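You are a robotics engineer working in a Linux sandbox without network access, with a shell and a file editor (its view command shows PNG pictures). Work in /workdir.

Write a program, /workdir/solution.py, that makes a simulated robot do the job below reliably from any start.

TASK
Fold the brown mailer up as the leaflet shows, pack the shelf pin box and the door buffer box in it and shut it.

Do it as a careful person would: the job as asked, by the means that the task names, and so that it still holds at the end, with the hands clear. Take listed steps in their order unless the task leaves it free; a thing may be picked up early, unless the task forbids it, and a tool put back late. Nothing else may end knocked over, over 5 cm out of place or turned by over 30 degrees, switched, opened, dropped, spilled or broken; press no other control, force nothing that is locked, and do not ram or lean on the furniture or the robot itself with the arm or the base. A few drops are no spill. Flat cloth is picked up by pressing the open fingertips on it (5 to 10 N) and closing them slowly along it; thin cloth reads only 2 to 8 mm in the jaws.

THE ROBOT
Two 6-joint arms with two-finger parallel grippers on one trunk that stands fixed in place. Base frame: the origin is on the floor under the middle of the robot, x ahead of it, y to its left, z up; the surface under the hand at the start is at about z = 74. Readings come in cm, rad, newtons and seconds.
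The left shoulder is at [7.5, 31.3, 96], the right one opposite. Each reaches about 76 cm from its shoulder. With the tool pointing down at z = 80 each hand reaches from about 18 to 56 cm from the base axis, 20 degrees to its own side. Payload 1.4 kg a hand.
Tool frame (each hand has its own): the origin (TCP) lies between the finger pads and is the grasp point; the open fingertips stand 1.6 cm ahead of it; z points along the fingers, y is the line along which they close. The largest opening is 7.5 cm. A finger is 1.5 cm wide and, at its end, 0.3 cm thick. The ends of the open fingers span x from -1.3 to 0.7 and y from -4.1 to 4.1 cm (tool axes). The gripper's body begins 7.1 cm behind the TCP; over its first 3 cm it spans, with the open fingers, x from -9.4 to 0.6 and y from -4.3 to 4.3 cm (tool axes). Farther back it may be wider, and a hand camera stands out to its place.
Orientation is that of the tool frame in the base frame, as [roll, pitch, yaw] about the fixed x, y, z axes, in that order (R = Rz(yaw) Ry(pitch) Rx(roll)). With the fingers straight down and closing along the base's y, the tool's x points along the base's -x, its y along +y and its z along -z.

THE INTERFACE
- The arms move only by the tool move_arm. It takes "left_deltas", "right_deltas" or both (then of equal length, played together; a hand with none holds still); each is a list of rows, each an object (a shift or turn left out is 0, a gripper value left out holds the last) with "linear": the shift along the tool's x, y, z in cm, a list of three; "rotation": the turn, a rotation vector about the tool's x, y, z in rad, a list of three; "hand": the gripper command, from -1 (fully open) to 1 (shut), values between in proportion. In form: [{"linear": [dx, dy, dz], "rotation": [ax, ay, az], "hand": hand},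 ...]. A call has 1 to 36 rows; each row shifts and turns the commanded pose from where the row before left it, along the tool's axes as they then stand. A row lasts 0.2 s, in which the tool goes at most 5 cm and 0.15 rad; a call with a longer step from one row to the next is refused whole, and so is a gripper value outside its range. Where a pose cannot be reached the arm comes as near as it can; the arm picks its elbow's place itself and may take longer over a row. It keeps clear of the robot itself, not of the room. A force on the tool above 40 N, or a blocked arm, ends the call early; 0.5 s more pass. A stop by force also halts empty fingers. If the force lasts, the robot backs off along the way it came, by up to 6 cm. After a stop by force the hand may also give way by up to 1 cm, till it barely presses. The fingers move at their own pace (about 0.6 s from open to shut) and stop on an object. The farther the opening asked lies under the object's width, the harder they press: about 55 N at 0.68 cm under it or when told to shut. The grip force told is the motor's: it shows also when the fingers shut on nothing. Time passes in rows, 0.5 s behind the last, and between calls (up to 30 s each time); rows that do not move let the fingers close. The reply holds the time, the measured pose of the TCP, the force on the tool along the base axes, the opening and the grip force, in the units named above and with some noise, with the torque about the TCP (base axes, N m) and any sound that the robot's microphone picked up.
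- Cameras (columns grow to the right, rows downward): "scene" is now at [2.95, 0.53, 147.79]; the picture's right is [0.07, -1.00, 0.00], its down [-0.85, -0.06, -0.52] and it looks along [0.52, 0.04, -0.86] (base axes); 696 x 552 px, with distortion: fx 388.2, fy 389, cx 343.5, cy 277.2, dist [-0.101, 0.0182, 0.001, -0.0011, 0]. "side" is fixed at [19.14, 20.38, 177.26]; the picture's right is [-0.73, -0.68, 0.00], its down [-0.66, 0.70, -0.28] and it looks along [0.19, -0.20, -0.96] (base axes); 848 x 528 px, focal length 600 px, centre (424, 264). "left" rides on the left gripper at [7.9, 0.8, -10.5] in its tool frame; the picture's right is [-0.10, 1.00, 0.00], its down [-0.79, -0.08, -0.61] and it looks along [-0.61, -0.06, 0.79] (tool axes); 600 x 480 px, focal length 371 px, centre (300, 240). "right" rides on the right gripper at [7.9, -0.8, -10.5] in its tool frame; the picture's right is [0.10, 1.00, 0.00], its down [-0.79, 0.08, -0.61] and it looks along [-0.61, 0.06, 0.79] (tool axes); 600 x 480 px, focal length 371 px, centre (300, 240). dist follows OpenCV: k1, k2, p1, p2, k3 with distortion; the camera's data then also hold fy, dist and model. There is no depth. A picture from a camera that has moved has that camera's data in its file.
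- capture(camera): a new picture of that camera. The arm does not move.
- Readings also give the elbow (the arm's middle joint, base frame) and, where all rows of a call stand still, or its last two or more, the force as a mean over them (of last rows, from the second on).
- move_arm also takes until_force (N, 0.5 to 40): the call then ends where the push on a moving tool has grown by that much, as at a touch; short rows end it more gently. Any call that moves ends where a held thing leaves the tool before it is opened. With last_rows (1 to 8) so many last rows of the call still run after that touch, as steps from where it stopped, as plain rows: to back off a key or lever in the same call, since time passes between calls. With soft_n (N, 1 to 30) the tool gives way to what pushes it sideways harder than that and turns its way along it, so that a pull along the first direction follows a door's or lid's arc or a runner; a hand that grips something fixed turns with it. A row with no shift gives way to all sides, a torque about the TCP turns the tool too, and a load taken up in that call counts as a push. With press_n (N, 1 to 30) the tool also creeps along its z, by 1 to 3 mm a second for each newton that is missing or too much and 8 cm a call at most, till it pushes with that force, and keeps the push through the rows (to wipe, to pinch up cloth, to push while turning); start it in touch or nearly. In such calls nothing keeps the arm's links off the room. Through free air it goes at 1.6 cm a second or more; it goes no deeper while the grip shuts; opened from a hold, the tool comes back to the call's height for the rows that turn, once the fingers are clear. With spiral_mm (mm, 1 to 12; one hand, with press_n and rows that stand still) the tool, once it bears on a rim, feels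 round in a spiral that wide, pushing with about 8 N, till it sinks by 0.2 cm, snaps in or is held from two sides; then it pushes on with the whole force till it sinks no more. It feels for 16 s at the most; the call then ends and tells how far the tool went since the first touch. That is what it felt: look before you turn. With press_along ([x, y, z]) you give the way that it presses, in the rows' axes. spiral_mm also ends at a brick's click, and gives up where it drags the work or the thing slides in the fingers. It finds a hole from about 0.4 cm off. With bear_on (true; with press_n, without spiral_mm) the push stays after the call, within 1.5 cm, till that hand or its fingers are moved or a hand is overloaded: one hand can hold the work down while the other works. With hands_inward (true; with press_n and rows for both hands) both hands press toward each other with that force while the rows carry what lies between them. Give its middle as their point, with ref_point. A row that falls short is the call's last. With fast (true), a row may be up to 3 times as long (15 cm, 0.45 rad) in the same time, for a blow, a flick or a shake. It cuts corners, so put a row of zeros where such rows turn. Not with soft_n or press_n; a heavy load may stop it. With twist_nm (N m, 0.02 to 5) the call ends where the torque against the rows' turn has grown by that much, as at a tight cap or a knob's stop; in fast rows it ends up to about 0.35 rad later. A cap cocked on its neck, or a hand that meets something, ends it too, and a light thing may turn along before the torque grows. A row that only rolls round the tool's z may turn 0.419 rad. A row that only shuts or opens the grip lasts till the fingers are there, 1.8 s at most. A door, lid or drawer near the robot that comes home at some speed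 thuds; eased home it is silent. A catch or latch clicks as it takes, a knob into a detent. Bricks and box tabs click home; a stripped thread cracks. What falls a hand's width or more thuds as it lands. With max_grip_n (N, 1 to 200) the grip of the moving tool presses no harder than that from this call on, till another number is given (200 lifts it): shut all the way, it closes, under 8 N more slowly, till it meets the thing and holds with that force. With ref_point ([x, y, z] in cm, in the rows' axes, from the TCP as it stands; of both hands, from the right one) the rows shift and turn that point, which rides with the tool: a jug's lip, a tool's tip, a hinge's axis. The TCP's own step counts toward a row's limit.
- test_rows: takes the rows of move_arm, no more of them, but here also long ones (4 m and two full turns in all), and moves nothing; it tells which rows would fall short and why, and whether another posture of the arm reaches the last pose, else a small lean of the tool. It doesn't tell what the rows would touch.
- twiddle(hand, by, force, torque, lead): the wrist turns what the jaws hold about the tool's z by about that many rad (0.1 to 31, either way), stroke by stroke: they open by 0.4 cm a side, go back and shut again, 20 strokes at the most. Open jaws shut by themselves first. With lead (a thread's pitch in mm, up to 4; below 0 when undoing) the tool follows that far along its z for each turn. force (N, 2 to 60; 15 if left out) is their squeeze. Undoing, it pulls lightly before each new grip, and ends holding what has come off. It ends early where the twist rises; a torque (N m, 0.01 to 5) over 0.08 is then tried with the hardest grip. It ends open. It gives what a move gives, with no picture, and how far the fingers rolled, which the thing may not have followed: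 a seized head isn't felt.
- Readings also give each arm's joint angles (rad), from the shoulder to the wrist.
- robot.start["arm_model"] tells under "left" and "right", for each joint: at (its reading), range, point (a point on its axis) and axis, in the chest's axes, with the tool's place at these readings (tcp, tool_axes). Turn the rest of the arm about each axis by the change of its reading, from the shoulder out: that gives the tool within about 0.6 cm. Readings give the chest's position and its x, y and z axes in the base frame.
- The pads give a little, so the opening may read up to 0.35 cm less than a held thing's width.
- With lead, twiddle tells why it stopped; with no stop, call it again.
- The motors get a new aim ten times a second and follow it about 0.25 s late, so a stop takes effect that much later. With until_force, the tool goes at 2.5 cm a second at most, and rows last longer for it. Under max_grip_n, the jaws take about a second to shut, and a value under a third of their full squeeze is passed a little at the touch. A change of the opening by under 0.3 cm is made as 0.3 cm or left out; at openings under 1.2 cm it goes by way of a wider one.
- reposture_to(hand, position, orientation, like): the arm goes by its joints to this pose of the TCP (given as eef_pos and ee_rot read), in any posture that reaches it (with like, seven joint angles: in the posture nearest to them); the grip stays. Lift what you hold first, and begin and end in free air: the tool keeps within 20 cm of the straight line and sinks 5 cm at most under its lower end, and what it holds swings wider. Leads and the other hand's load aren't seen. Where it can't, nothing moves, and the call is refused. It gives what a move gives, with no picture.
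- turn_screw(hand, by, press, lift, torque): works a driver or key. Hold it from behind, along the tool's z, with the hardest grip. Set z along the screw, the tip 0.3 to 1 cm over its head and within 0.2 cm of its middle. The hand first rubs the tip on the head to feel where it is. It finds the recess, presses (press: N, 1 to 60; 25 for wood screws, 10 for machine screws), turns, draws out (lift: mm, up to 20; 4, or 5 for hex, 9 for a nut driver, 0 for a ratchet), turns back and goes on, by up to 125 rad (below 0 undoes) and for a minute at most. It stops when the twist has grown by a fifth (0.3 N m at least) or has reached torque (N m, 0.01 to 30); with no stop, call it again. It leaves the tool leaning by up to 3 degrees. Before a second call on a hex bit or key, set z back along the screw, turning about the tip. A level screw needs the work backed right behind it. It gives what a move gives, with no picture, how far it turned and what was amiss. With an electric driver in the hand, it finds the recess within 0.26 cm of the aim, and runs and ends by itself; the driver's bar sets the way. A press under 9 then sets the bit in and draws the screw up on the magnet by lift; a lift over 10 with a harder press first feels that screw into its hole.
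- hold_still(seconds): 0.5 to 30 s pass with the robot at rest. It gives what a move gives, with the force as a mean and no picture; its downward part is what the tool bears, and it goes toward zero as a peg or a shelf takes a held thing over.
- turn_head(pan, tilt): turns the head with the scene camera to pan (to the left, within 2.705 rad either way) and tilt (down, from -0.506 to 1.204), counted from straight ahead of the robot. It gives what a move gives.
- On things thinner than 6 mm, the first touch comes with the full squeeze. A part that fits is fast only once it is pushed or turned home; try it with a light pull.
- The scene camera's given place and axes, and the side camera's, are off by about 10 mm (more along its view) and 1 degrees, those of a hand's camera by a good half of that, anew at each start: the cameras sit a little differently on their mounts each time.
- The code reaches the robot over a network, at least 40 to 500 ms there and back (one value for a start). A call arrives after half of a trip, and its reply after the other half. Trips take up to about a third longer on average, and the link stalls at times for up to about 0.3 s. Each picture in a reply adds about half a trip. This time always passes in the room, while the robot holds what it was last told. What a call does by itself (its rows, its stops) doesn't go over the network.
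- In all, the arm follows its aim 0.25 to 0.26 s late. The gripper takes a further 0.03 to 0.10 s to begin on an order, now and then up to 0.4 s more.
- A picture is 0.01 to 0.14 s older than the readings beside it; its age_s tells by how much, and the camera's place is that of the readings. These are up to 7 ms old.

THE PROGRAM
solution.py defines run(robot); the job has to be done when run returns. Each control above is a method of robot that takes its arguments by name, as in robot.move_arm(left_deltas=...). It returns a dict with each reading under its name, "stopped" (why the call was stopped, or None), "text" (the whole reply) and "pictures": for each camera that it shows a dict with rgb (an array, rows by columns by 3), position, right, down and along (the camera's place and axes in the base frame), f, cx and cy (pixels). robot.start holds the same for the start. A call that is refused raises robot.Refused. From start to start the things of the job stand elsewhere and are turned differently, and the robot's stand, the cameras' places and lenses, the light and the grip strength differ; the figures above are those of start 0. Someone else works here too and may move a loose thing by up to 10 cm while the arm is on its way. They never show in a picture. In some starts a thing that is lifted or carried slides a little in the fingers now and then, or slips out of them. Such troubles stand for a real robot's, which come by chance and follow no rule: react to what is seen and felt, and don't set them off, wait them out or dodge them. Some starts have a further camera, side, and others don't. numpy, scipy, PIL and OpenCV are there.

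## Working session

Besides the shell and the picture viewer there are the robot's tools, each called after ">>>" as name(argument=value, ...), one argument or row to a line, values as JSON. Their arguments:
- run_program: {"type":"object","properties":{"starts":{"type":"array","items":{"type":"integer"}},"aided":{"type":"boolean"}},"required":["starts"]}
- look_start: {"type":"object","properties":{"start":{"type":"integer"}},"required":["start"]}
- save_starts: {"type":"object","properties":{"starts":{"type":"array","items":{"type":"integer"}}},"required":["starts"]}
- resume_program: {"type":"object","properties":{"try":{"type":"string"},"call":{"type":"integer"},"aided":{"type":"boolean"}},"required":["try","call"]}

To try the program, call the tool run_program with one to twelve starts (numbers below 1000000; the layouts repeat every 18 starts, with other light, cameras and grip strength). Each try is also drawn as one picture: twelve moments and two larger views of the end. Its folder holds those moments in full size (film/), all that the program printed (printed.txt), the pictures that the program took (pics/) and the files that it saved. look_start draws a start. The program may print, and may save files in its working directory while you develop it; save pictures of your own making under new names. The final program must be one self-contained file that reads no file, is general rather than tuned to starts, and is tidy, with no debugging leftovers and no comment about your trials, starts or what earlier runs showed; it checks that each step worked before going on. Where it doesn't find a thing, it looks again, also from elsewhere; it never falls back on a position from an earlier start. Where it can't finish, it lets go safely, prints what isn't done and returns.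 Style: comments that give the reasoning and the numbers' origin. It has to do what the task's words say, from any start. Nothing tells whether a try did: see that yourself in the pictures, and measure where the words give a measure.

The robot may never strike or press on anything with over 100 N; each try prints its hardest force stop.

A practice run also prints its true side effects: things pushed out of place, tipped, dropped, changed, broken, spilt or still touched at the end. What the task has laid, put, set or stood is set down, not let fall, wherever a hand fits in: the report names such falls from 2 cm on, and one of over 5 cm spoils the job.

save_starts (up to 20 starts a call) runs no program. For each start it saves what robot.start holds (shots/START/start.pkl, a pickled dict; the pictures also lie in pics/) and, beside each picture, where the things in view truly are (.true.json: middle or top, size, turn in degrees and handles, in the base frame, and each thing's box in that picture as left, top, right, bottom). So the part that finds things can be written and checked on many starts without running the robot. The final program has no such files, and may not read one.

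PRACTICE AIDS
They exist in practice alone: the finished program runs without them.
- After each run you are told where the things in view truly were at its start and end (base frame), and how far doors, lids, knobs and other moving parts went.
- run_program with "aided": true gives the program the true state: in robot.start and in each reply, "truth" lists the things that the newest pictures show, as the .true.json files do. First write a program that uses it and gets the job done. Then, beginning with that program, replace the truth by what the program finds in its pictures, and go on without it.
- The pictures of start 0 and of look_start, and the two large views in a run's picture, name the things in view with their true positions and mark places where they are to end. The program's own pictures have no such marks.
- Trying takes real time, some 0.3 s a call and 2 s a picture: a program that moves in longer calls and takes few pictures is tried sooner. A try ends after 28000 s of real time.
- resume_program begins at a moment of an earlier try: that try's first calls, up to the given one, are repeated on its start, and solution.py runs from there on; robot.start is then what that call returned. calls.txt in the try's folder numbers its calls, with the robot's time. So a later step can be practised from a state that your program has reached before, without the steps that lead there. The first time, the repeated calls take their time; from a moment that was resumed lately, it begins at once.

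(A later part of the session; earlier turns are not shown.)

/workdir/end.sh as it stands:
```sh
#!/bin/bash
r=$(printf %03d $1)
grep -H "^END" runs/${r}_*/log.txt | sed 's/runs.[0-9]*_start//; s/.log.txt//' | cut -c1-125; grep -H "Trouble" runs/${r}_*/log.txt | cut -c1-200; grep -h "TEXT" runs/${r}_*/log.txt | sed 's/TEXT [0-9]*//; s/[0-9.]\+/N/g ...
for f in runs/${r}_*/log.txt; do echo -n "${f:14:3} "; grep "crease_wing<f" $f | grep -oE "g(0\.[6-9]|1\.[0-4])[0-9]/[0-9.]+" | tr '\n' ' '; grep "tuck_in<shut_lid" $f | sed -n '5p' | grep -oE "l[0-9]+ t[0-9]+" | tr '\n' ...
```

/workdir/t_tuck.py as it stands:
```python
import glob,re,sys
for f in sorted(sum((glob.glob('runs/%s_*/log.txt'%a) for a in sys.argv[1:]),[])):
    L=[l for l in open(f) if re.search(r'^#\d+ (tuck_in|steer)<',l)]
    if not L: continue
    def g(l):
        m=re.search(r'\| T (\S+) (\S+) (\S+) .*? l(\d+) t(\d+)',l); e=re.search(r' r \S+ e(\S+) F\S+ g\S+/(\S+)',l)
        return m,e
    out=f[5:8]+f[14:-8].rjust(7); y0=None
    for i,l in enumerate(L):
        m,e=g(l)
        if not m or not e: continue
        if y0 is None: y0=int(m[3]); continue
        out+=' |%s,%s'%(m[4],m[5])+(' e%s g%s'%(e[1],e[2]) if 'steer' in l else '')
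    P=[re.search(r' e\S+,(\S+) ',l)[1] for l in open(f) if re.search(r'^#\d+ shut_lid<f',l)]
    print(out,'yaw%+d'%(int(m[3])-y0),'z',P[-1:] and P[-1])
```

>>> run_program(
  starts=[463836,256945,814046,459573,691846,440045,622881,672323,144748],
  aided=true,
)

```text
start 463836: the program ran to its end; ended at 1015 s after 386 calls; force stops 0; side effects: none; picture: runs/115_start463836/film.png
truly, at the start (base frame, cm): brown mailer middle [35.7, -10.3, 74.1], turned -105.0 degrees; shelf pin box middle [51.7, 14.7, 74.9], turned 178.0 degrees; brown mailer inside top [36.1, -10.4, 74.3], turned -105.0 degrees; door buffer box middle [43.6, -47.1, 74.9], turned 145.0 degrees; brown mailer right outer wall middle [32.1, -23.8, 74.1], turned to 0.0 degrees (shut 90.0, open 0.0); brown mailer right wall top middle [31.2, -27.2, 74.1], turned to 0.0 degrees (shut 90.0, open 0.0); brown mailer right inner wall middle [30.3, -30.5, 74.1], turned to 0.0 degrees (shut 90.0, open 0.0); brown mailer right front ear middle [22.9, -20.8, 74.1], turned to -0.0 degrees (shut 90.0, open 0.0); brown mailer right back ear middle [41.6, -25.8, 74.1], turned to 0.0 degrees (shut 90.0, open 0.0); brown mailer front wall middle [26.2, -7.8, 74.1], turned to 0.0 degrees (shut 90.0, open 0.0); brown mailer back wall middle [45.2, -12.8, 74.1], turned to -0.0 degrees (shut 90.0, open 0.0); brown mailer right lid wing middle [51.6, -27.0, 74.1], turned to 0.0 degrees (shut 90.0, open 0.0); brown mailer lid middle [54.5, -15.3, 74.1], turned to -0.0 degrees (shut 90.0, open 0.0); brown mailer left inner wall middle [41.1, 9.9, 74.1], turned to 0.0 degrees (shut 90.0, open 0.0); brown mailer left outer wall middle [39.3, 3.2, 74.1], turned to 0.0 degrees (shut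 90.0, open 0.0); brown mailer left front ear middle [29.8, 5.2, 74.1], turned to -0.0 degrees (shut 90.0, open 0.0)
truly, at the end (base frame, cm): brown mailer middle [43.4, 0.6, 74.1], turned -88.0 degrees; shelf pin box middle [43.4, 4.5, 75.2], turned -177.0 degrees; brown mailer inside top [43.8, 0.7, 74.3], turned -88.0 degrees; door buffer box middle [43.8, -3.5, 75.2], turned -177.0 degrees
truly, parts that move: brown mailer right outer wall turns from 90 (shut) to 0 (open) degrees: 0 at the start, 0 to 90.4 on the way, 89.6 at the end; brown mailer right wall top turns from 90 (shut) to 0 (open) degrees: 0 at the start, -0.1 to 98.8 on the way, 90.1 at the end; brown mailer right inner wall turns from 90 (shut) to 0 (open) degrees: 0 at the start, 0 to 111 on the way, 89.3 at the end; brown mailer right front ear turns from 90 (shut) to 0 (open) degrees: -0 at the start, -26.6 to 151.9 on the way, 89.6 at the end; brown mailer right back ear turns from 90 (shut) to 0 (open) degrees: 0 at the start, -4.8 to 148.3 on the way, 89.6 at the end; brown mailer front wall turns from 90 (shut) to 0 (open) degrees: 0 at the start, 0 to 145.9 on the way, 89.4 at the end; brown mailer back wall turns from 90 (shut) to 0 (open) degrees: -0 at the start, -0 to 137.1 on the way, 91 at the end; brown mailer right lid wing turns from 90 (shut) to 0 (open) degrees: 0 at the start, 0 to 168 on the way, 92.5 at the end

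start 256945: the program ran to its end; ended at 1081 s after 378 calls; force stops 0; side effects: none; picture: runs/115_start256945/film.png
truly, at the start (base frame, cm): brown mailer middle [24.9, 1.6, 74.1], turned -78.0 degrees; shelf pin box middle [59.4, 39.4, 74.9], turned 70.0 degrees; brown mailer inside top [25.3, 1.7, 74.3], turned -78.0 degrees; door buffer box middle [47.2, -44.2, 74.9], turned 169.0 degrees; brown mailer right wall top middle [28.5, -15.5, 74.1], turned to 0.0 degrees (shut 90.0, open 0.0); brown mailer right inner wall middle [29.2, -18.8, 74.1], turned to 0.0 degrees (shut 90.0, open 0.0); brown mailer right outer wall middle [27.8, -12.1, 74.1], turned to 0.0 degrees (shut 90.0, open 0.0); brown mailer right back ear middle [37.1, -9.6, 74.1], turned to 0.0 degrees (shut 90.0, open 0.0); brown mailer right front ear middle [18.2, -13.5, 74.1], turned to -0.0 degrees (shut 90.0, open 0.0); brown mailer right lid wing middle [46.5, -6.1, 74.1], turned to 0.0 degrees (shut 90.0, open 0.0); brown mailer back wall middle [34.5, 3.7, 74.1], turned to -0.0 degrees (shut 90.0, open 0.0); brown mailer front wall middle [15.3, -0.4, 74.1], turned to 0.0 degrees (shut 90.0, open 0.0); brown mailer left inner wall middle [20.6, 22.1, 74.1], turned to 0.0 degrees (shut 90.0, open 0.0); brown mailer left wall top middle [21.3, 18.8, 74.1], turned to 0.0 degrees (shut 90.0, open 0.0); brown mailer lid middle [43.9, 5.6, 74.1], turned to -0.0 degrees (shut 90.0, open 0.0); brown mailer left back ear middle [31.6, 16.8, 74.1], turned to 0.0 degrees (shut 90.0, open 0.0)
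truly, at the end (base frame, cm): brown mailer middle [40.4, 1.5, 74.1], turned -89.0 degrees; shelf pin box middle [40.6, 5.5, 75.2], turned 0.0 degrees; brown mailer inside top [40.8, 1.5, 74.3], turned -89.0 degrees; door buffer box middle [40.7, -2.8, 75.2], turned -179.0 degrees; brown mailer left wall top middle [40.2, 12.0, 80.4], turned to 90.7 degrees (shut 90.0, open 0.0)
truly, parts that move: brown mailer right wall top turns from 90 (shut) to 0 (open) degrees: 0 at the start, -0.1 to 99.3 on the way, 90.1 at the end; brown mailer right inner wall turns from 90 (shut) to 0 (open) degrees: 0 at the start, 0 to 109.1 on the way, 89.2 at the end; brown mailer right outer wall turns from 90 (shut) to 0 (open) degrees: 0 at the start, 0 to 90.4 on the way, 89.6 at the end; brown mailer right back ear turns from 90 (shut) to 0 (open) degrees: 0 at the start, -14.9 to 150.5 on the way, 89.6 at the end; brown mailer right front ear turns from 90 (shut) to 0 (open) degrees: -0 at the start, -23.6 to 151.6 on the way, 89.6 at the end; brown mailer right lid wing turns from 90 (shut) to 0 (open) degrees: 0 at the start, 0 to 164.8 on the way, 91.4 at the end; brown mailer back wall turns from 90 (shut) to 0 (open) degrees: -0 at the start, -0 to 142 on the way, 91 at the end; brown mailer front wall turns from 90 (shut) to 0 (open) degrees: 0 at the start, 0 to 144.8 on the way, 89.4 at the end

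start 814046: the program ran to its end; ended at 1071 s after 400 calls; force stops 0; side effects: none; picture: runs/115_start814046/film.png
truly, at the start (base frame, cm): brown mailer middle [44.7, -1.2, 74.1], turned -120.0 degrees; shelf pin box middle [39.1, 25.2, 74.9], turned -150.0 degrees; brown mailer inside top [45.0, -1.4, 74.3], turned -120.0 degrees; door buffer box middle [52.2, -43.8, 74.9], turned -13.0 degrees; brown mailer right inner wall middle [34.1, -19.2, 74.1], turned to 0.0 degrees (shut 90.0, open 0.0); brown mailer right wall top middle [35.8, -16.2, 74.1], turned to 0.0 degrees (shut 90.0, open 0.0); brown mailer front wall middle [36.2, 3.8, 74.1], turned to 0.0 degrees (shut 90.0, open 0.0); brown mailer right outer wall middle [37.6, -13.2, 74.1], turned to 0.0 degrees (shut 90.0, open 0.0); brown mailer right back ear middle [46.2, -17.7, 74.1], turned to 0.0 degrees (shut 90.0, open 0.0); brown mailer left front ear middle [43.2, 15.4, 74.1], turned to -0.0 degrees (shut 90.0, open 0.0); brown mailer right front ear middle [29.5, -7.9, 74.1], turned to -0.0 degrees (shut 90.0, open 0.0); brown mailer left outer wall middle [51.8, 10.9, 74.1], turned to 0.0 degrees (shut 90.0, open 0.0); brown mailer right lid wing middle [55.4, -21.5, 74.1], turned to 0.0 degrees (shut 90.0, open 0.0); brown mailer left wall top middle [53.5, 13.9, 74.1], turned to 0.0 degrees (shut 90.0, open 0.0); brown mailer back wall middle [53.1, -6.2, 74.1], turned to -0.0 degrees (shut 90.0, open 0.0); brown mailer left inner wall middle [55.3, 16.9, 74.1], turned to 0.0 degrees (shut 90.0, open 0.0)
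truly, at the end (base frame, cm): brown mailer middle [43.8, -0.3, 74.1], turned -90.0 degrees; shelf pin box middle [44.5, 3.9, 75.2], turned 180.0 degrees; brown mailer inside top [44.2, -0.3, 74.3], turned -90.0 degrees; door buffer box middle [44.1, -4.5, 75.2], turned 0.0 degrees
truly, parts that move: brown mailer right inner wall turns from 90 (shut) to 0 (open) degrees: 0 at the start, 0 to 109.7 on the way, 87.2 at the end; brown mailer right wall top turns from 90 (shut) to 0 (open) degrees: 0 at the start, -0.1 to 99.2 on the way, 92.1 at the end; brown mailer front wall turns from 90 (shut) to 0 (open) degrees: 0 at the start, 0 to 145 on the way, 89.3 at the end; brown mailer right outer wall turns from 90 (shut) to 0 (open) degrees: 0 at the start, 0 to 90.4 on the way, 89.6 at the end; brown mailer right back ear turns from 90 (shut) to 0 (open) degrees: 0 at the start, -10.7 to 152.2 on the way, 89.6 at the end; brown mailer left front ear turns from 90 (shut) to 0 (open) degrees: -0 at the start, -24 to 159 on the way, 89.6 at the end; brown mailer right front ear turns from 90 (shut) to 0 (open) degrees: -0 at the start, -24 to 151.4 on the way, 89.6 at the end; brown mailer left outer wall turns from 90 (shut) to 0 (open) degrees: 0 at the start, 0 to 90.4 on the way, 89.6 at the end

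start 459573: the program ran to its end; ended at 1015 s after 394 calls; force stops 0; side effects: none; picture: runs/115_start459573/film.png
truly, at the start (base frame, cm): brown mailer middle [25.6, -3.6, 74.1], turned -101.0 degrees; shelf pin box middle [40.7, 26.9, 74.9], turned 158.0 degrees; brown mailer inside top [26.0, -3.7, 74.3], turned -101.0 degrees; door buffer box middle [54.3, -32.7, 74.9], turned 11.0 degrees; brown mailer left wall top middle [29.0, 13.6, 74.1], turned to 0.0 degrees (shut 90.0, open 0.0); brown mailer left outer wall middle [28.3, 10.1, 74.1], turned to 0.0 degrees (shut 90.0, open 0.0); brown mailer left inner wall middle [29.6, 16.9, 74.1], turned to 0.0 degrees (shut 90.0, open 0.0); brown mailer left back ear middle [37.7, 7.8, 74.1], turned to 0.0 degrees (shut 90.0, open 0.0); brown mailer left front ear middle [18.7, 11.5, 74.1], turned to -0.0 degrees (shut 90.0, open 0.0); brown mailer left lid wing middle [47.2, 4.5, 74.1], turned to 0.0 degrees (shut 90.0, open 0.0); brown mailer back wall middle [35.2, -5.5, 74.1], turned to -0.0 degrees (shut 90.0, open 0.0); brown mailer front wall middle [16.0, -1.7, 74.1], turned to 0.0 degrees (shut 90.0, open 0.0); brown mailer lid middle [44.7, -7.3, 74.1], turned to -0.0 degrees (shut 90.0, open 0.0); brown mailer right outer wall middle [22.9, -17.3, 74.1], turned to 0.0 degrees (shut 90.0, open 0.0); brown mailer right back ear middle [32.5, -18.7, 74.1], turned to 0.0 degrees (shut 90.0, open 0.0); brown mailer tuck flap middle [53.8, -9.1, 74.1], turned to -0.0 degrees (shut 90.0, open 0.0)
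truly, at the end (base frame, cm): brown mailer middle [42.9, 1.8, 74.1], turned -85.0 degrees; shelf pin box middle [42.8, 5.9, 75.2], turned -175.0 degrees; brown mailer inside top [43.3, 1.8, 74.3], turned -85.0 degrees; door buffer box middle [43.3, -2.2, 75.2], turned 5.0 degrees; brown mailer left wall top middle [42.0, 12.2, 80.5], turned to 90.3 degrees (shut 90.0, open 0.0)
truly, parts that move: brown mailer left wall top turns from 90 (shut) to 0 (open) degrees: 0 at the start, -0.1 to 98.8 on the way, 90.3 at the end; brown mailer left outer wall turns from 90 (shut) to 0 (open) degrees: 0 at the start, 0 to 90.4 on the way, 89.6 at the end; brown mailer left inner wall turns from 90 (shut) to 0 (open) degrees: 0 at the start, 0 to 104.8 on the way, 89.1 at the end; brown mailer left back ear turns from 90 (shut) to 0 (open) degrees: 0 at the start, -15.6 to 157.6 on the way, 89.6 at the end; brown mailer left front ear turns from 90 (shut) to 0 (open) degrees: -0 at the start, -27.9 to 158.1 on the way, 89.6 at the end; brown mailer left lid wing turns from 90 (shut) to 0 (open) degrees: 0 at the start, 0 to 165.5 on the way, 91.2 at the end; brown mailer back wall turns from 90 (shut) to 0 (open) degrees: -0 at the start, -0 to 142.1 on the way, 91 at the end; brown mailer front wall turns from 90 (shut) to 0 (open) degrees: 0 at the start, 0 to 146.8 on the way, 89.4 at the end

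start 691846: the program ran to its end; ended at 1002 s after 385 calls; force stops 0; side effects: none; picture: runs/115_start691846/film.png
truly, at the start (base frame, cm): brown mailer middle [35.1, -3.2, 74.1], turned -76.0 degrees; shelf pin box middle [34.5, 32.6, 74.9], turned -167.0 degrees; brown mailer inside top [35.5, -3.1, 74.3], turned -76.0 degrees; door buffer box middle [50.1, -38.7, 74.9], turned -131.0 degrees; brown mailer left outer wall middle [31.8, 10.4, 74.1], turned to 0.0 degrees (shut 90.0, open 0.0); brown mailer left wall top middle [31.0, 13.8, 74.1], turned to 0.0 degrees (shut 90.0, open 0.0); brown mailer left inner wall middle [30.2, 17.1, 74.1], turned to 0.0 degrees (shut 90.0, open 0.0); brown mailer left front ear middle [22.6, 7.6, 74.1], turned to -0.0 degrees (shut 90.0, open 0.0); brown mailer left back ear middle [41.4, 12.1, 74.1], turned to 0.0 degrees (shut 90.0, open 0.0); brown mailer front wall middle [25.6, -5.5, 74.1], turned to 0.0 degrees (shut 90.0, open 0.0); brown mailer back wall middle [44.7, -0.9, 74.1], turned to -0.0 degrees (shut 90.0, open 0.0); brown mailer left lid wing middle [51.3, 13.1, 74.1], turned to 0.0 degrees (shut 90.0, open 0.0); brown mailer lid middle [54.0, 1.3, 74.1], turned to -0.0 degrees (shut 90.0, open 0.0); brown mailer right inner wall middle [40.1, -23.6, 74.1], turned to 0.0 degrees (shut 90.0, open 0.0); brown mailer right front ear middle [28.9, -18.6, 74.1], turned to -0.0 degrees (shut 90.0, open 0.0); brown mailer right outer wall middle [38.4, -16.8, 74.1], turned to 0.0 degrees (shut 90.0, open 0.0)
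truly, at the end (base frame, cm): brown mailer middle [39.0, 0.1, 74.1], turned -86.0 degrees; shelf pin box middle [39.2, 3.9, 75.2], turned -177.0 degrees; brown mailer inside top [39.4, 0.1, 74.3], turned -86.0 degrees; door buffer box middle [39.4, -4.1, 75.2], turned -176.0 degrees; brown mailer left wall top middle [38.3, 10.6, 80.4], turned to 91.5 degrees (shut 90.0, open 0.0); brown mailer left front ear middle [34.6, 10.3, 77.2], turned to 89.6 degrees (shut 90.0, open 0.0); brown mailer right wall top middle [39.6, -10.4, 80.4], turned to 90.6 degrees (shut 90.0, open 0.0)
truly, parts that move: brown mailer left outer wall turns from 90 (shut) to 0 (open) degrees: 0 at the start, 0 to 90.4 on the way, 89.6 at the end; brown mailer left wall top turns from 90 (shut) to 0 (open) degrees: 0 at the start, -0.1 to 99.3 on the way, 91.5 at the end; brown mailer left inner wall turns from 90 (shut) to 0 (open) degrees: 0 at the start, 0 to 105.1 on the way, 87.9 at the end; brown mailer left front ear turns from 90 (shut) to 0 (open) degrees: -0 at the start, -24.4 to 160.3 on the way, 89.6 at the end; brown mailer left back ear turns from 90 (shut) to 0 (open) degrees: 0 at the start, -18.8 to 154.7 on the way, 89.6 at the end; brown mailer front wall turns from 90 (shut) to 0 (open) degrees: 0 at the start, 0 to 145.1 on the way, 89.2 at the end; brown mailer back wall turns from 90 (shut) to 0 (open) degrees: -0 at the start, -0 to 143.1 on the way, 91.1 at the end; brown mailer left lid wing turns from 90 (shut) to 0 (open) degrees: 0 at the start, 0 to 167.2 on the way, 92 at the end

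start 440045: the program ran to its end; ended at 1079 s after 403 calls; force stops 0; side effects: none; picture: runs/115_start440045/film.png
truly, at the start (base frame, cm): brown mailer middle [31.5, -2.2, 74.1], turned -59.0 degrees; shelf pin box middle [46.4, 26.7, 74.9], turned -2.0 degrees; brown mailer inside top [31.8, -2.0, 74.3], turned -59.0 degrees; door buffer box middle [64.1, -38.9, 74.9], turned -102.0 degrees; brown mailer left outer wall middle [24.3, 9.9, 74.1], turned to 0.0 degrees (shut 90.0, open 0.0); brown mailer left wall top middle [22.5, 12.9, 74.1], turned to 0.0 degrees (shut 90.0, open 0.0); brown mailer left back ear middle [32.9, 14.3, 74.1], turned to 0.0 degrees (shut 90.0, open 0.0); brown mailer left inner wall middle [20.8, 15.8, 74.1], turned to 0.0 degrees (shut 90.0, open 0.0); brown mailer left front ear middle [16.3, 4.5, 74.1], turned to -0.0 degrees (shut 90.0, open 0.0); brown mailer back wall middle [39.9, 2.8, 74.1], turned to -0.0 degrees (shut 90.0, open 0.0); brown mailer front wall middle [23.0, -7.2, 74.1], turned to 0.0 degrees (shut 90.0, open 0.0); brown mailer left lid wing middle [42.2, 18.2, 74.1], turned to 0.0 degrees (shut 90.0, open 0.0); brown mailer lid middle [48.2, 7.7, 74.1], turned to -0.0 degrees (shut 90.0, open 0.0); brown mailer right outer wall middle [38.6, -14.2, 74.1], turned to 0.0 degrees (shut 90.0, open 0.0); brown mailer right back ear middle [46.6, -8.9, 74.1], turned to 0.0 degrees (shut 90.0, open 0.0); brown mailer right front ear middle [30.0, -18.7, 74.1], turned to -0.0 degrees (shut 90.0, open 0.0)
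truly, at the end (base frame, cm): brown mailer middle [43.4, 0.2, 74.1], turned -91.0 degrees; shelf pin box middle [43.8, 4.0, 75.2], turned -2.0 degrees; brown mailer inside top [43.8, 0.1, 74.3], turned -91.0 degrees; door buffer box middle [43.4, -4.0, 75.2], turned -2.0 degrees
truly, parts that move: brown mailer left outer wall turns from 90 (shut) to 0 (open) degrees: 0 at the start, 0 to 90.4 on the way, 89.6 at the end; brown mailer left wall top turns from 90 (shut) to 0 (open) degrees: 0 at the start, -0.1 to 97.8 on the way, 90.9 at the end; brown mailer left back ear turns from 90 (shut) to 0 (open) degrees: 0 at the start, -6.6 to 154.5 on the way, 89.6 at the end; brown mailer left inner wall turns from 90 (shut) to 0 (open) degrees: 0 at the start, 0 to 109.2 on the way, 88.4 at the end; brown mailer left front ear turns from 90 (shut) to 0 (open) degrees: -0 at the start, -21.9 to 157.8 on the way, 89.6 at the end; brown mailer back wall turns from 90 (shut) to 0 (open) degrees: -0 at the start, -0 to 138 on the way, 91.1 at the end; brown mailer front wall turns from 90 (shut) to 0 (open) degrees: 0 at the start, 0 to 144.2 on the way, 89.3 at the end; brown mailer left lid wing turns from 90 (shut) to 0 (open) degrees: 0 at the start, 0 to 165.1 on the way, 91.3 at the end

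start 622881: the program ran to its end; ended at 1031 s after 385 calls; force stops 0; side effects: none; picture: runs/115_start622881/film.png
truly, at the start (base frame, cm): brown mailer middle [26.9, 11.8, 74.1], turned -107.0 degrees; shelf pin box middle [42.6, 38.3, 74.9], turned 132.0 degrees; brown mailer inside top [27.3, 11.7, 74.3], turned -107.0 degrees; door buffer box middle [53.5, -11.9, 74.9], turned -132.0 degrees; brown mailer left inner wall middle [32.9, 31.8, 74.1], turned to 0.0 degrees (shut 90.0, open 0.0); brown mailer right inner wall middle [20.9, -8.2, 74.1], turned to 0.0 degrees (shut 90.0, open 0.0); brown mailer left wall top middle [32.0, 28.6, 74.1], turned to 0.0 degrees (shut 90.0, open 0.0); brown mailer left front ear middle [21.5, 27.5, 74.1], turned to -0.0 degrees (shut 90.0, open 0.0); brown mailer right wall top middle [21.9, -4.9, 74.1], turned to 0.0 degrees (shut 90.0, open 0.0); brown mailer right back ear middle [32.3, -3.9, 74.1], turned to 0.0 degrees (shut 90.0, open 0.0); brown mailer right lid wing middle [42.2, -5.4, 74.1], turned to 0.0 degrees (shut 90.0, open 0.0); brown mailer left outer wall middle [31.0, 25.2, 74.1], turned to 0.0 degrees (shut 90.0, open 0.0); brown mailer right outer wall middle [22.9, -1.6, 74.1], turned to 0.0 degrees (shut 90.0, open 0.0)
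truly, at the end (base frame, cm): brown mailer middle [43.5, 1.1, 74.1], turned -91.0 degrees; shelf pin box middle [43.7, 4.8, 75.2], turned 179.0 degrees; brown mailer inside top [43.9, 1.1, 74.3], turned -91.0 degrees; door buffer box middle [44.1, -3.1, 75.2], turned 179.0 degrees
truly, parts that move: brown mailer left inner wall turns from 90 (shut) to 0 (open) degrees: 0 at the start, 0 to 104.3 on the way, 85.7 at the end; brown mailer right inner wall turns from 90 (shut) to 0 (open) degrees: 0 at the start, 0 to 110.6 on the way, 89.1 at the end; brown mailer left wall top turns from 90 (shut) to 0 (open) degrees: 0 at the start, -0.1 to 99 on the way, 93.6 at the end; brown mailer left front ear turns from 90 (shut) to 0 (open) degrees: -0 at the start, -26.3 to 158.8 on the way, 89.6 at the end; brown mailer right wall top turns from 90 (shut) to 0 (open) degrees: 0 at the start, -0.1 to 98.9 on the way, 90.2 at the end; brown mailer right back ear turns from 90 (shut) to 0 (open) degrees: 0 at the start, -21.3 to 156.4 on the way, 89.6 at the end; brown mailer right lid wing turns from 90 (shut) to 0 (open) degrees: 0 at the start, 0 to 166.7 on the way, 91.5 at the end; brown mailer left outer wall turns from 90 (shut) to 0 (open) degrees: 0 at the start, 0 to 90.5 on the way, 89.6 at the end

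start 672323: the program ran to its end; ended at 1043 s after 394 calls; force stops 0; side effects: none; picture: runs/115_start672323/film.png
truly, at the start (base frame, cm): brown mailer middle [35.8, 5.3, 74.1], turned -87.0 degrees; shelf pin box middle [39.7, 41.1, 74.9], turned -25.0 degrees; brown mailer inside top [36.2, 5.3, 74.3], turned -87.0 degrees; door buffer box middle [41.5, -30.8, 74.9], turned -19.0 degrees; brown mailer left front ear middle [25.5, 18.3, 74.1], turned to -0.0 degrees (shut 90.0, open 0.0); brown mailer left outer wall middle [35.1, 19.3, 74.1], turned to 0.0 degrees (shut 90.0, open 0.0); brown mailer front wall middle [26.0, 4.8, 74.1], turned to 0.0 degrees (shut 90.0, open 0.0); brown mailer left wall top middle [34.9, 22.8, 74.1], turned to 0.0 degrees (shut 90.0, open 0.0); brown mailer left inner wall middle [34.8, 26.2, 74.1], turned to 0.0 degrees (shut 90.0, open 0.0); brown mailer right front ear middle [26.7, -8.6, 74.1], turned to -0.0 degrees (shut 90.0, open 0.0); brown mailer left back ear middle [44.8, 19.2, 74.1], turned to 0.0 degrees (shut 90.0, open 0.0); brown mailer right outer wall middle [36.4, -8.7, 74.1], turned to 0.0 degrees (shut 90.0, open 0.0); brown mailer right wall top middle [36.6, -12.2, 74.1], turned to 0.0 degrees (shut 90.0, open 0.0); brown mailer back wall middle [45.6, 5.7, 74.1], turned to -0.0 degrees (shut 90.0, open 0.0); brown mailer right inner wall middle [36.7, -15.6, 74.1], turned to 0.0 degrees (shut 90.0, open 0.0); brown mailer right back ear middle [46.0, -7.7, 74.1], turned to 0.0 degrees (shut 90.0, open 0.0)
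truly, at the end (base frame, cm): brown mailer middle [39.8, 0.4, 74.1], turned -86.0 degrees; shelf pin box middle [39.8, 4.2, 75.2], turned 3.0 degrees; brown mailer inside top [40.2, 0.4, 74.3], turned -86.0 degrees; door buffer box middle [40.5, -3.7, 75.2], turned 4.0 degrees; brown mailer left wall top middle [39.1, 10.9, 80.4], turned to 93.5 degrees (shut 90.0, open 0.0); brown mailer left front ear middle [35.4, 10.6, 77.2], turned to 89.6 degrees (shut 90.0, open 0.0)
truly, parts that move: brown mailer left front ear turns from 90 (shut) to 0 (open) degrees: -0 at the start, -23.5 to 158.9 on the way, 89.6 at the end; brown mailer left outer wall turns from 90 (shut) to 0 (open) degrees: 0 at the start, 0 to 90.4 on the way, 89.6 at the end; brown mailer front wall turns from 90 (shut) to 0 (open) degrees: 0 at the start, 0 to 144.8 on the way, 89.3 at the end; brown mailer left wall top turns from 90 (shut) to 0 (open) degrees: 0 at the start, -0.1 to 99 on the way, 93.5 at the end; brown mailer left inner wall turns from 90 (shut) to 0 (open) degrees: 0 at the start, 0 to 105.7 on the way, 85.8 at the end; brown mailer right front ear turns from 90 (shut) to 0 (open) degrees: -0 at the start, -23.5 to 150.3 on the way, 89.6 at the end; brown mailer left back ear turns from 90 (shut) to 0 (open) degrees: 0 at the start, -15.1 to 158.9 on the way, 89.6 at the end; brown mailer right outer wall turns from 90 (shut) to 0 (open) degrees: 0 at the start, 0 to 90.4 on the way, 89.6 at the end

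start 144748: the program ran to its end; ended at 1118 s after 418 calls; force stops 0; side effects: none; picture: runs/115_start144748/film.png
truly, at the start (base frame, cm): brown mailer middle [42.7, 14.4, 74.1], turned -114.0 degrees; shelf pin box middle [60.9, 42.1, 74.9], turned 161.0 degrees; brown mailer inside top [43.1, 14.3, 74.3], turned -114.0 degrees; door buffer box middle [36.4, -20.1, 74.9], turned 111.0 degrees; brown mailer right inner wall middle [34.2, -4.7, 74.1], turned to 0.0 degrees (shut 90.0, open 0.0); brown mailer right wall top middle [35.6, -1.5, 74.1], turned to 0.0 degrees (shut 90.0, open 0.0); brown mailer right front ear middle [28.4, 6.1, 74.1], turned to -0.0 degrees (shut 90.0, open 0.0); brown mailer right outer wall middle [37.0, 1.6, 74.1], turned to 0.0 degrees (shut 90.0, open 0.0); brown mailer right back ear middle [46.1, -1.8, 74.1], turned to 0.0 degrees (shut 90.0, open 0.0); brown mailer front wall middle [33.8, 18.4, 74.1], turned to 0.0 degrees (shut 90.0, open 0.0); brown mailer right lid wing middle [55.7, -4.6, 74.1], turned to 0.0 degrees (shut 90.0, open 0.0); brown mailer back wall middle [51.7, 10.4, 74.1], turned to -0.0 degrees (shut 90.0, open 0.0); brown mailer left front ear middle [39.4, 30.7, 74.1], turned to -0.0 degrees (shut 90.0, open 0.0); brown mailer lid middle [60.5, 6.5, 74.1], turned to -0.0 degrees (shut 90.0, open 0.0); brown mailer left inner wall middle [51.2, 33.5, 74.1], turned to 0.0 degrees (shut 90.0, open 0.0); brown mailer left wall top middle [49.8, 30.4, 74.1], turned to 0.0 degrees (shut 90.0, open 0.0)
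truly, at the end (base frame, cm): brown mailer middle [39.7, 1.5, 74.1], turned -85.0 degrees; shelf pin box middle [40.0, 5.3, 75.2], turned -177.0 degrees; door buffer box middle [40.5, -3.0, 75.2], turned -175.0 degrees; brown mailer left wall top middle [38.8, 12.0, 80.4], turned to 94.4 degrees (shut 90.0, open 0.0); brown mailer left front ear middle [35.2, 11.7, 77.2], turned to 89.6 degrees (shut 90.0, open 0.0); brown mailer left outer wall middle [38.8, 12.3, 77.3], turned to 89.6 degrees (shut 90.0, open 0.0); brown mailer left inner wall middle [38.9, 11.6, 77.3], turned to 84.9 degrees (shut 90.0, open 0.0)
truly, parts that move: brown mailer right inner wall turns from 90 (shut) to 0 (open) degrees: 0 at the start, 0 to 110.9 on the way, 90.5 at the end; brown mailer right wall top turns from 90 (shut) to 0 (open) degrees: 0 at the start, -0.1 to 99.5 on the way, 88.9 at the end; brown mailer right front ear turns from 90 (shut) to 0 (open) degrees: -0 at the start, -22.7 to 145.1 on the way, 89.6 at the end; brown mailer right outer wall turns from 90 (shut) to 0 (open) degrees: 0 at the start, 0 to 90.4 on the way, 89.6 at the end; brown mailer right back ear turns from 90 (shut) to 0 (open) degrees: 0 at the start, -17.8 to 149.7 on the way, 89.6 at the end; brown mailer front wall turns from 90 (shut) to 0 (open) degrees: 0 at the start, 0 to 144.5 on the way, 89.3 at the end; brown mailer right lid wing turns from 90 (shut) to 0 (open) degrees: 0 at the start, 0 to 165.9 on the way, 90.7 at the end; brown mailer back wall turns from 90 (shut) to 0 (open) degrees: -0 at the start, -0 to 142.7 on the way, 91.1 at the end
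Trouble while trying to shut the lid: the tuck didn't get inside the front wall
```

```bash
cd /workdir; python3 t_tuck.py 115; ./end.sh 115; sed -n '/STEP fold in the lid.s tuck/,$p' runs/115_start144748/log.txt | sed 's/ E90,90,90,90//; s/ L90.*W/ W/' | cut -c1-200
```

```text
115 144748 |63,55 |53,106 e-0.0,-0.0,0.0 g1.8 |55,83 |50,62 |62,62 |68,120 e0.4,-0.1,0.1 g2.1 |72,118 e0.4,0.2,0.1 g2.5 |70,102 yaw+8 z -0.6
115 256945 |64,54 |72,116 e0.5,0.0,-0.1 g2.9 |74,113 e0.5,0.1,-0.1 g3.1 |74,101 yaw+3 z -0.4
115 440045 |62,54 |69,118 e0.3,0.1,0.2 g2.1 |72,117 e0.3,0.3,0.3 g2.4 |71,102 yaw+3 z -0.3
115 459573 |66,55 |75,114 e0.3,0.1,-0.4 g5.2 |76,109 e0.3,0.1,-0.5 g1.8 |75,101 yaw+2 z -0.4
115 463836 |64,55 |71,118 e0.4,0.2,-0.2 g4.6 |74,117 e0.4,0.3,-0.3 g3.3 |72,102 yaw+1 z -0.5
115 622881 |64,55 |70,117 e0.3,0.2,0.2 g2.0 |74,116 e0.3,0.4,0.2 g2.7 |73,102 yaw+2 z -0.2
115 672323 |63,55 |70,116 e0.2,-0.1,-0.0 g1.5 |72,114 e0.2,-0.1,-0.1 g1.8 |71,102 yaw+2 z -0.4
115 691846 |63,55 |70,118 e0.3,-0.1,0.1 g2.2 |73,117 e0.2,0.1,0.3 g2.3 |72,102 yaw+2 z -0.3
115 814046 |64,55 |71,117 e0.4,0.1,0.1 g2.0 |74,116 e0.4,0.3,0.2 g2.3 |72,102 yaw+1 z -0.3
144748:END [] #418 t1118 T 39.7 1.5 -85 f89 b91 l91 t89 E90,90,90,90 L90,94,85 R90,89,90 W92,91 s[40.0, 5.3, 75.2]-177 d[40.5
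256945:END [] #378 t1080 T 40.4 1.5 -89 f89 b91 l91 t88 E90,90,90,90 L90,91,89 R90,90,89 W92,91 s[40.6, 5.5, 75.2]0 d[40.7, -
440045:END [] #403 t1079 T 43.4 0.2 -91 f89 b91 l91 t89 E90,90,90,90 L90,91,88 R90,90,89 W91,92 s[43.8, 4.0, 75.2]-2 d[43.4, 
459573:END [] #394 t1015 T 42.9 1.8 -85 f89 b91 l91 t88 E90,90,90,90 L90,90,89 R90,91,88 W91,92 s[42.8, 5.9, 75.2]-175 d[43.3
463836:END [] #386 t1015 T 43.4 0.6 -88 f89 b91 l91 t89 E90,90,90,90 L90,90,89 R90,90,89 W92,92 s[43.4, 4.5, 75.2]-177 d[43.8
622881:END [] #385 t1031 T 43.5 1.1 -91 f89 b91 l91 t89 E90,90,90,90 L90,94,86 R90,90,89 W91,92 s[43.7, 4.8, 75.2]179 d[44.1,
672323:END [] #394 t1043 T 39.8 0.4 -86 f89 b91 l90 t89 E90,90,90,90 L90,94,86 R90,90,89 W93,92 s[39.8, 4.2, 75.2]3 d[40.5, -
691846:END [] #385 t1002 T 39.0 0.1 -86 f89 b91 l91 t89 E90,90,90,90 L90,92,88 R90,91,89 W92,90 s[39.2, 3.9, 75.2]-177 d[39.4
814046:END [] #400 t1071 T 43.8 -0.3 -90 f89 b91 l91 t89 E90,90,90,90 L90,90,89 R90,92,87 W92,91 s[44.5, 3.9, 75.2]180 d[44.1
runs/115_start144748/log.txt:Trouble while trying to shut the lid: the tuck didn't get inside the front wall
     18     heard: click, click
      1     stopped in row N (left hand): the arm was blocked (hand on something outside); the commanded pose is now the measured one
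144 g0.99/1.5 g0.90/1.7 l55 t83 52.3(51.0) 51.0(50.4) 51.2(50.4) 70.7(70.1) 90.3(91.0) 
256 g0.94/1.9 g1.01/2.0 l74 t101 54.3(53.4) 74.6(73.9) 89.9(91.0) 
440 g0.96/1.6 g0.95/1.7 l71 t102 53.1(52.1) 71.6(70.9) 88.6(90.6) 
459 g0.99/2.4 g0.88/2.4 l75 t101 54.5(53.8) 75.7(75.1) 85.7(91.1) 
463 g0.97/1.1 g0.86/2.5 l72 t102 54.3(53.0) 73.0(72.0) 90.6(91.0) 
622 g1.00/2.1 g0.95/2.1 l73 t102 53.6(52.1) 73.9(72.9) 89.6(90.8) 
672 g0.98/1.7 g0.91/1.9 l71 t102 53.0(51.5) 72.4(71.1) 91.0(90.4) 
691 g0.94/1.4 g1.06/2.7 l72 t102 52.9(51.9) 72.8(72.0) 89.9(90.9) 
814 g0.99/1.9 g1.04/1.3 l72 t102 53.1(52.4) 73.2(72.5) 88.9(91.0) 
STEP fold in the lid's tuck #340 t908 T 40.3 1.4 -94 f90 b90 W92,91 s[40.8, 5.1, 75.2]176 d[40.4, -2.8, 75.2]177
  LOOK 40.1 1.2 -94 f90 b90 l-4 W92,91
#342 hold_by_front<crease_tuck l -11.1,-7.4,21.0 e-0.3,-0.7,-0.5 F0,-1,0 g4.00/0.2 | T 40.3 1.4 -94 f90 b90 l-3 W92,91
#343 pinch<hold_by_front l -10.8,-7.2,9.2 e0.0,-0.5,-0.4 F-1,0,2 g4.00/0.0 | T 40.3 1.4 -94 f90 b90 l-3 W92,91
#344 pinch<hold_by_front l -6.1,-7.1,3.7 e0.4,-0.4,-0.3 F-0,1,2 g4.00/0.0 | T 40.3 1.4 -94 f90 b90 l-3 W92,91
#345 shut<shut_on_card l -6.1,-7.0,3.6 e0.4,-0.3,-0.4 F-1,-1,1 g0.23/50.6 | T 40.1 1.4 -93 f90 b90 l-3 W92,91
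#346 hold_by_front<crease_tuck l -6.0,-7.0,3.7 e0.5,-0.4,-0.3 F-2,-3,12 g0.23/50.9 | T 40.1 1.4 -93 f90 b90 l-3 W92,91
#347 pinch<crease_tuck r 8.6,6.3,27.5 e0.4,-0.2,0.4 F4,-6,-4 g5.97/0.0 | T 40.1 1.4 -93 f90 b90 l-3 W92,91
#348 pinch<crease_tuck r 6.5,7.7,23.4 e0.5,0.1,0.6 F0,0,1 g5.97/0.0 | T 40.1 1.4 -93 f90 b90 l-3 W92,91
#349 shut<shut_on_card r 6.6,6.7,22.8 e0.6,-0.9,0.0 F2,-1,1 g0.23/31.6 | T 40.1 1.4 -93 f90 b89 l-4 t17 W92,91
#351 crease_tuck<f r 6.5,3.6,21.2 e0.5,-0.2,0.0 F-3,2,-0 g0.23/31.0 | T 40.2 1.5 -93 f90 b89 t59 W92,91
#352 let_go<crease_tuck l -6.2,-7.0,3.6 e0.3,-0.4,-0.4 F0,2,1 g3.02/0.0 | T 40.2 1.5 -93 f90 b89 t59 W92,91
#353 let_go<crease_tuck l -11.2,-6.9,9.6 e0.2,-0.3,-0.7 F-0,2,-2 g3.02/0.0 | T 40.2 1.5 -93 f90 b89 t59 W92,91
#354 crease_tuck<f r 6.4,2.5,21.0 e0.4,-0.0,-0.0 F0,-1,0 g0.23/30.8 | T 40.0 1.7 -93 f90 b89 l2 t59 W92,91
#355 let_go<crease_tuck r 6.4,2.5,21.0 e0.4,-0.1,-0.0 F0,0,-1 g3.53/0.1 | T 40.0 1.7 -93 f90 b89 l2 t55 W92,91
#356 let_go<crease_tuck r 8.3,-1.3,23.5 e0.2,0.1,0.3 F-3,1,0 g3.53/0.1 | T 40.0 1.7 -93 f90 b91 l2 t55 W92,91
#357 wait 0.5 | T 40.0 1.7 -93 f90 b91 l2 t55 W92,91
STEP shut the lid #357 t950 T 40.0 1.7 -93 f90 b91 l2 t55 W92,91 s[40.4, 5.4, 75.2]177 d[40.2, -2.5, 75.2]178
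#358 park<look l -43.4,-21.5,24.1 e0.1,-0.3,-0.9 F1,-1,-1 g7.48/0.0 r 48.7,-15.0,24.8 e0.4,-0.1,-0.2 F-2,-4,-2 g7.50/0.0 | T 40.0 1.7 -93 f90 b91 l2 t55 W92,91
  LOOK 39.9 1.5 -93 f90 b90 l3 t55 W92,91
#360 lower_lid<shut_lid r 0.1,5.7,25.4 e0.1,0.0,0.7 F5,-4,-4 g3.44/0.0 | T 40.0 1.7 -93 f90 b91 l2 t55 W92,91
#361 lower_lid<shut_lid r 0.2,5.7,21.1 e0.2,0.0,0.4 F-6,5,5 g3.43/0.2 | T 40.0 1.7 -93 f90 b91 l5 t60 W92,91
#363 lower_lid<shut_lid r -0.0,-6.2,8.2 e-0.0,0.1,0.6 F-1,0,3 g3.44/0.0 | T 40.0 1.7 -93 f90 b91 l81 t55 W92,91
#364 wait 20 | T 40.0 1.7 -93 f90 b91 l81 t55 W92,91
#365 lower_lid<shut_lid r 0.4,-3.4,18.0 e0.4,-0.1,-0.1 F-1,1,-2 g3.44/0.0 | T 40.1 1.7 -93 f90 b91 l51 t55 W92,91
#366 park<look r 48.7,-15.7,24.9 e0.4,-0.1,-0.1 F1,3,2 g7.44/0.0 | T 40.1 1.7 -93 f90 b91 l51 t55 W92,91
  LOOK 39.8 1.6 -93 f90 b90 l52 t55 W92,91
#368 inspect<_inspected l -43.5,-20.3,24.1 e0.0,-0.3,-0.9 F1,-1,-2 g7.48/0.0 | T 40.1 1.7 -93 f90 b91 l51 t55 W92,91
#369 inspect<_inspected r 16.9,0.0,20.3 e-0.1,0.0,0.3 F3,-4,-2 g7.44/0.1 | T 40.1 1.7 -93 f90 b91 l51 t55 W92,91
  INSPECT lid 52.3(51.0) tuck 56.9(54.7)
#371 tuck_in<shut_lid r 1.2,-2.9,19.4 e0.6,0.0,0.2 F-3,3,1 g6.04/0.1 | T 40.1 1.7 -93 f90 b91 l51 t55 W92,91
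#372 tuck_in<shut_lid r 0.9,-5.3,11.8 e0.3,-0.2,0.2 F0,1,2 g6.04/0.1 | T 40.1 1.7 -93 f90 b91 l63 t55 W92,91
#373 tuck_in<shut_lid l -0.4,8.2,9.9 e0.1,-0.2,-0.6 F-1,-4,1 g0.00/36.0 | T 40.1 1.7 -93 f90 b91 l63 t55 W92,91
#374 tuck_in<shut_lid l 2.0,7.7,4.2 e0.5,0.5,-0.3 F1,6,1 g0.00/35.5 | T 39.9 1.7 -92 f90 b91 l63 t56 W92,91
   TEXT 375 stopped in row 36 (left hand): the arm was blocked (hand on something outside); the commanded pose is now the measured one
#375 steer<tuck_in r 1.3,-2.3,11.1 e-0.0,-0.0,0.0 F-4,2,2 g6.08/1.8 l 2.2,7.1,4.4 e-0.0,-0.0,-0.0 F-1,-1,0 g0.00/35.9 | T 39.5 1.5 -90 f90 b91 l53 t106 W92,91
#376 tuck_in<shut_lid r 1.5,-2.3,11.3 e0.2,-0.0,-0.3 F0,-1,-1 g7.48/0.4 l 1.6,7.7,4.7 e0.1,-0.2,0.2 F-0,-5,1 g0.00/35.2 | T 40.1 1.6 -88 f90 b91 l55 t83 W92,91
#377 lift_off<tuck_in l 1.8,7.6,13.1 e0.3,-0.3,-0.4 F-1,-1,-2 g0.00/35.9 r 1.2,-1.9,20.3 e-0.2,0.4,-0.4 F-3,3,-1 g7.47/0.1 | T 40.1 1.6 -88 f90 b91 l50 t62 W92,91
#378 park<look l -43.5,-19.8,25.5 e-0.0,0.1,0.5 F-2,3,2 g7.50/0.1 r 48.5,-15.2,24.7 e0.1,0.3,-0.3 F2,2,2 g7.47/0.0 | T 40.1 1.6 -88 f90 b91 l50 t62 W92,91
  LOOK 39.9 1.5 -88 f90 b90 l75 t100 W92,91
#382 inspect<_inspected l -45.2,-16.1,25.0 e0.0,-0.1,0.0 F-2,3,2 g7.50/0.0 | T 40.1 1.6 -88 f90 b91 l50 t62 W92,91
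#383 inspect<_inspected r 17.1,0.0,19.7 e0.1,0.0,-0.3 F2,-3,-1 g7.47/0.0 | T 40.1 1.6 -88 f90 b91 l50 t62 W92,91
  INSPECT lid 51.0(50.4) tuck 64.7(62.1)
Trouble while trying to shut the lid: the tuck didn't get inside the front wall
#385 let_go<retreat r 17.0,0.1,19.6 e-0.0,0.1,-0.1 F1,-1,1 g7.47/0.1 | T 40.1 1.6 -88 f90 b91 l50 t62 W92,91
#385 let_go<retreat r 17.0,0.1,19.6 e-0.0,0.1,-0.1 F1,-1,1 g7.47/0.1 | T 40.1 1.6 -88 f90 b91 l50 t62 W92,91
#386 retreat r 17.0,0.4,24.7 e-0.0,0.4,-0.1 F-0,0,0 g7.47/0.1 | T 40.1 1.6 -88 f90 b91 l50 t62 W92,91
#387 retreat r 46.8,-20.0,25.0 e0.2,-0.0,-0.0 F2,3,2 g7.47/0.1 | T 40.1 1.6 -88 f90 b91 l50 t62 W92,91
#388 wait 0.5 | T 40.1 1.6 -88 f90 b91 l50 t62 W92,91
STEP shut the lid #388 t1045 T 40.1 1.6 -88 f90 b91 l50 t62 W92,91 s[40.4, 5.4, 75.2]-179 d[40.6, -2.8, 75.2]-177
  LOOK 39.9 1.5 -88 f90 b90 l51 t65 W92,91
#390 inspect<_inspected l -45.2,-16.1,25.0 e0.0,-0.1,0.0 F-1,3,2 g7.50/0.1 | T 40.1 1.6 -88 f90 b91 l50 t62 W92,91
#391 inspect<_inspected r 17.1,0.1,20.2 e0.1,0.1,0.2 F0,0,0 g7.47/0.1 | T 40.1 1.6 -88 f90 b91 l50 t62 W92,91
  INSPECT lid 51.2(50.4) tuck 64.4(62.1)
#393 tuck_in<shut_lid r 0.8,-3.2,19.2 e0.2,-0.2,0.0 F-2,4,1 g5.97/0.0 | T 40.1 1.6 -88 f90 b91 l50 t62 W92,91
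#394 tuck_in<shut_lid r 0.6,-5.1,11.7 e-0.0,0.1,0.1 F0,0,3 g5.97/0.2 | T 40.1 1.6 -88 f90 b91 l62 t62 W92,91
#395 tuck_in<shut_lid l -1.0,8.5,10.6 e-0.5,0.1,0.1 F-2,-5,0 g0.00/39.6 | T 40.1 1.6 -88 f90 b91 l62 t62 W92,91
#396 tuck_in<shut_lid l 1.7,7.9,4.6 e0.2,0.7,0.1 F1,6,-0 g0.00/39.5 | T 40.1 1.6 -88 f90 b91 l62 t63 W92,91
#398 steer<tuck_in r 1.0,-2.9,8.4 e0.4,-0.1,0.1 F-2,-0,1 g6.01/2.1 l 1.7,7.1,4.7 e0.2,-0.1,0.2 F0,4,2 g0.00/39.4 | T 39.6 1.5 -86 f90 b91 l68 t120 W92,91
#399 steer<tuck_in r 1.0,-2.9,7.9 e0.4,0.2,0.1 F-1,1,3 g6.01/2.5 l 1.7,7.0,4.7 e0.2,-0.2,0.2 F1,3,2 g0.00/39.8 | T 39.6 1.5 -86 f90 b91 l72 t118 W92,91
#400 tuck_in<shut_lid r 0.6,-3.2,8.3 e0.0,-0.1,0.0 F-3,3,-0 g7.50/0.0 l 1.5,7.8,4.7 e-0.0,-0.1,0.2 F1,0,0 g0.00/39.1 | T 39.7 1.6 -85 f90 b91 l70 t102 W92,91
#401 lift_off<tuck_in l 1.5,8.0,13.6 e-0.0,0.1,0.1 F0,-0,-2 g0.00/39.1 r 0.7,-3.0,17.3 e0.1,0.1,0.0 F0,1,-2 g7.50/0.0 | T 39.7 1.6 -85 f90 b91 l70 t102 W92,91
#402 park<look l -45.3,-15.8,25.0 e-0.1,0.2,-0.0 F-2,3,2 g7.49/0.0 r 46.4,-20.3,24.7 e-0.2,-0.4,-0.3 F2,0,-1 g7.50/0.0 | T 39.7 1.6 -85 f90 b91 l70 t102 W92,91
  LOOK 39.5 1.4 -85 f90 b90 l75 t100 W92,91
#404 inspect<_inspected l -45.9,-13.7,25.0 e-0.0,0.2,-0.0 F-2,1,1 g7.49/0.1 | T 39.7 1.6 -85 f90 b91 l70 t102 W92,91
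#405 inspect<_inspected r 17.1,-0.4,20.4 e0.1,-0.4,0.4 F3,-5,-2 g7.50/0.1 | T 39.7 1.6 -85 f90 b91 l70 t102 W92,91
  INSPECT lid 70.7(70.1) tuck 99.0(102.5)
#407 shut_lid<f r -0.0,-4.6,15.3 e-0.0,-0.1,0.4 F2,-1,-0 g0.00/38.6 | T 39.7 1.6 -85 f90 b91 l70 t102 W92,91
#408 shut_lid<f r 0.3,-5.2,6.3 e0.3,-0.7,-0.6 F-3,3,5 g0.00/38.1 | T 39.7 1.5 -85 f89 b91 l91 t89 W92,91
#409 lift_off<shut_lid r -0.2,-4.9,15.7 e-0.2,-0.4,-0.2 F1,0,-3 g0.00/38.5 | T 39.7 1.5 -85 f89 b91 l91 t89 W92,91
#410 wait 5 | T 39.7 1.5 -85 f89 b91 l91 t89 W92,91
#411 park<look r 46.0,-21.8,24.7 e0.1,-0.5,-0.3 F-3,-2,-2 g7.50/0.0 | T 39.7 1.5 -85 f89 b91 l91 t89 W92,91
  LOOK 39.5 1.3 -85 f90 b90 l90 t90 W92,91
#413 inspect<_inspected l -46.0,-13.7,25.0 e-0.1,0.2,-0.0 F-2,2,2 g7.49/0.1 | T 39.7 1.5 -85 f89 b91 l91 t89 W92,91
#414 inspect<_inspected r 17.4,-1.0,20.0 e0.4,-1.0,-0.0 F-1,0,0 g7.50/0.1 | T 39.7 1.5 -85 f89 b91 l91 t89 W92,91
  INSPECT lid 90.3(91.0) tuck 90.0(88.6)
#416 park<look r 45.8,-21.5,25.1 e0.1,-0.2,0.1 F3,2,1 g7.50/0.1 | T 39.7 1.5 -85 f89 b91 l91 t89 W92,91
  LOOK 39.5 1.3 -85 f90 b90 l90 t90 W92,91
#418 wait 0.5 | T 39.7 1.5 -85 f89 b91 l91 t89 W92,91
END [] #418 t1118 T 39.7 1.5 -85 f89 b91 l91 t89 W92,91 s[40.0, 5.3, 75.2]-177 d[40.5, -3.0, 75.2]-175
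```

```bash
cd /workdir && grep -H -A1 "TEXT.*blocked" runs/*/log.txt | grep -v "^--" | sed 's/runs.//; s/.log.txt//; s/; the commanded.*//' | cut -c1-150 | tail -40; ls *.py | tr '\n' ' '; ls shots | head -3
```

```text
115_start144748:   TEXT 375 stopped in row 36 (left hand): the arm was blocked (hand on something outside)
115_start144748-#375 steer<tuck_in r 1.3,-2.3,11.1 e-0.0,-0.0,0.0 F-4,2,2 g6.08/1.8 l 2.2,7.1,4.4 e-0.0,-0.0,-0.0 F-1,-1,0 g0.00/35.9 | T 39.5 1.5 -90
chk.py dev.py dry.py ed.py ev.py kin.py lib0.py mont.py reach.py rect.py solution.py t1.py t10.py t11.py t12.py t13.py t14.py t15.py t16.py t17.py t18.py t19.py t2.py t20.py t21.py t22.py t23.py t24.py t3.py t4.py t5.py t6.py t7.py t8.py t9.py t_drag.py t_insp.py t_insp2.py t_insp3.py t_link.py t_reach.py t_reach2.py t_tuck.py t_wing.py t_wing2.py t_wing3.py t_wing4.py tab.py 0
1
10
```

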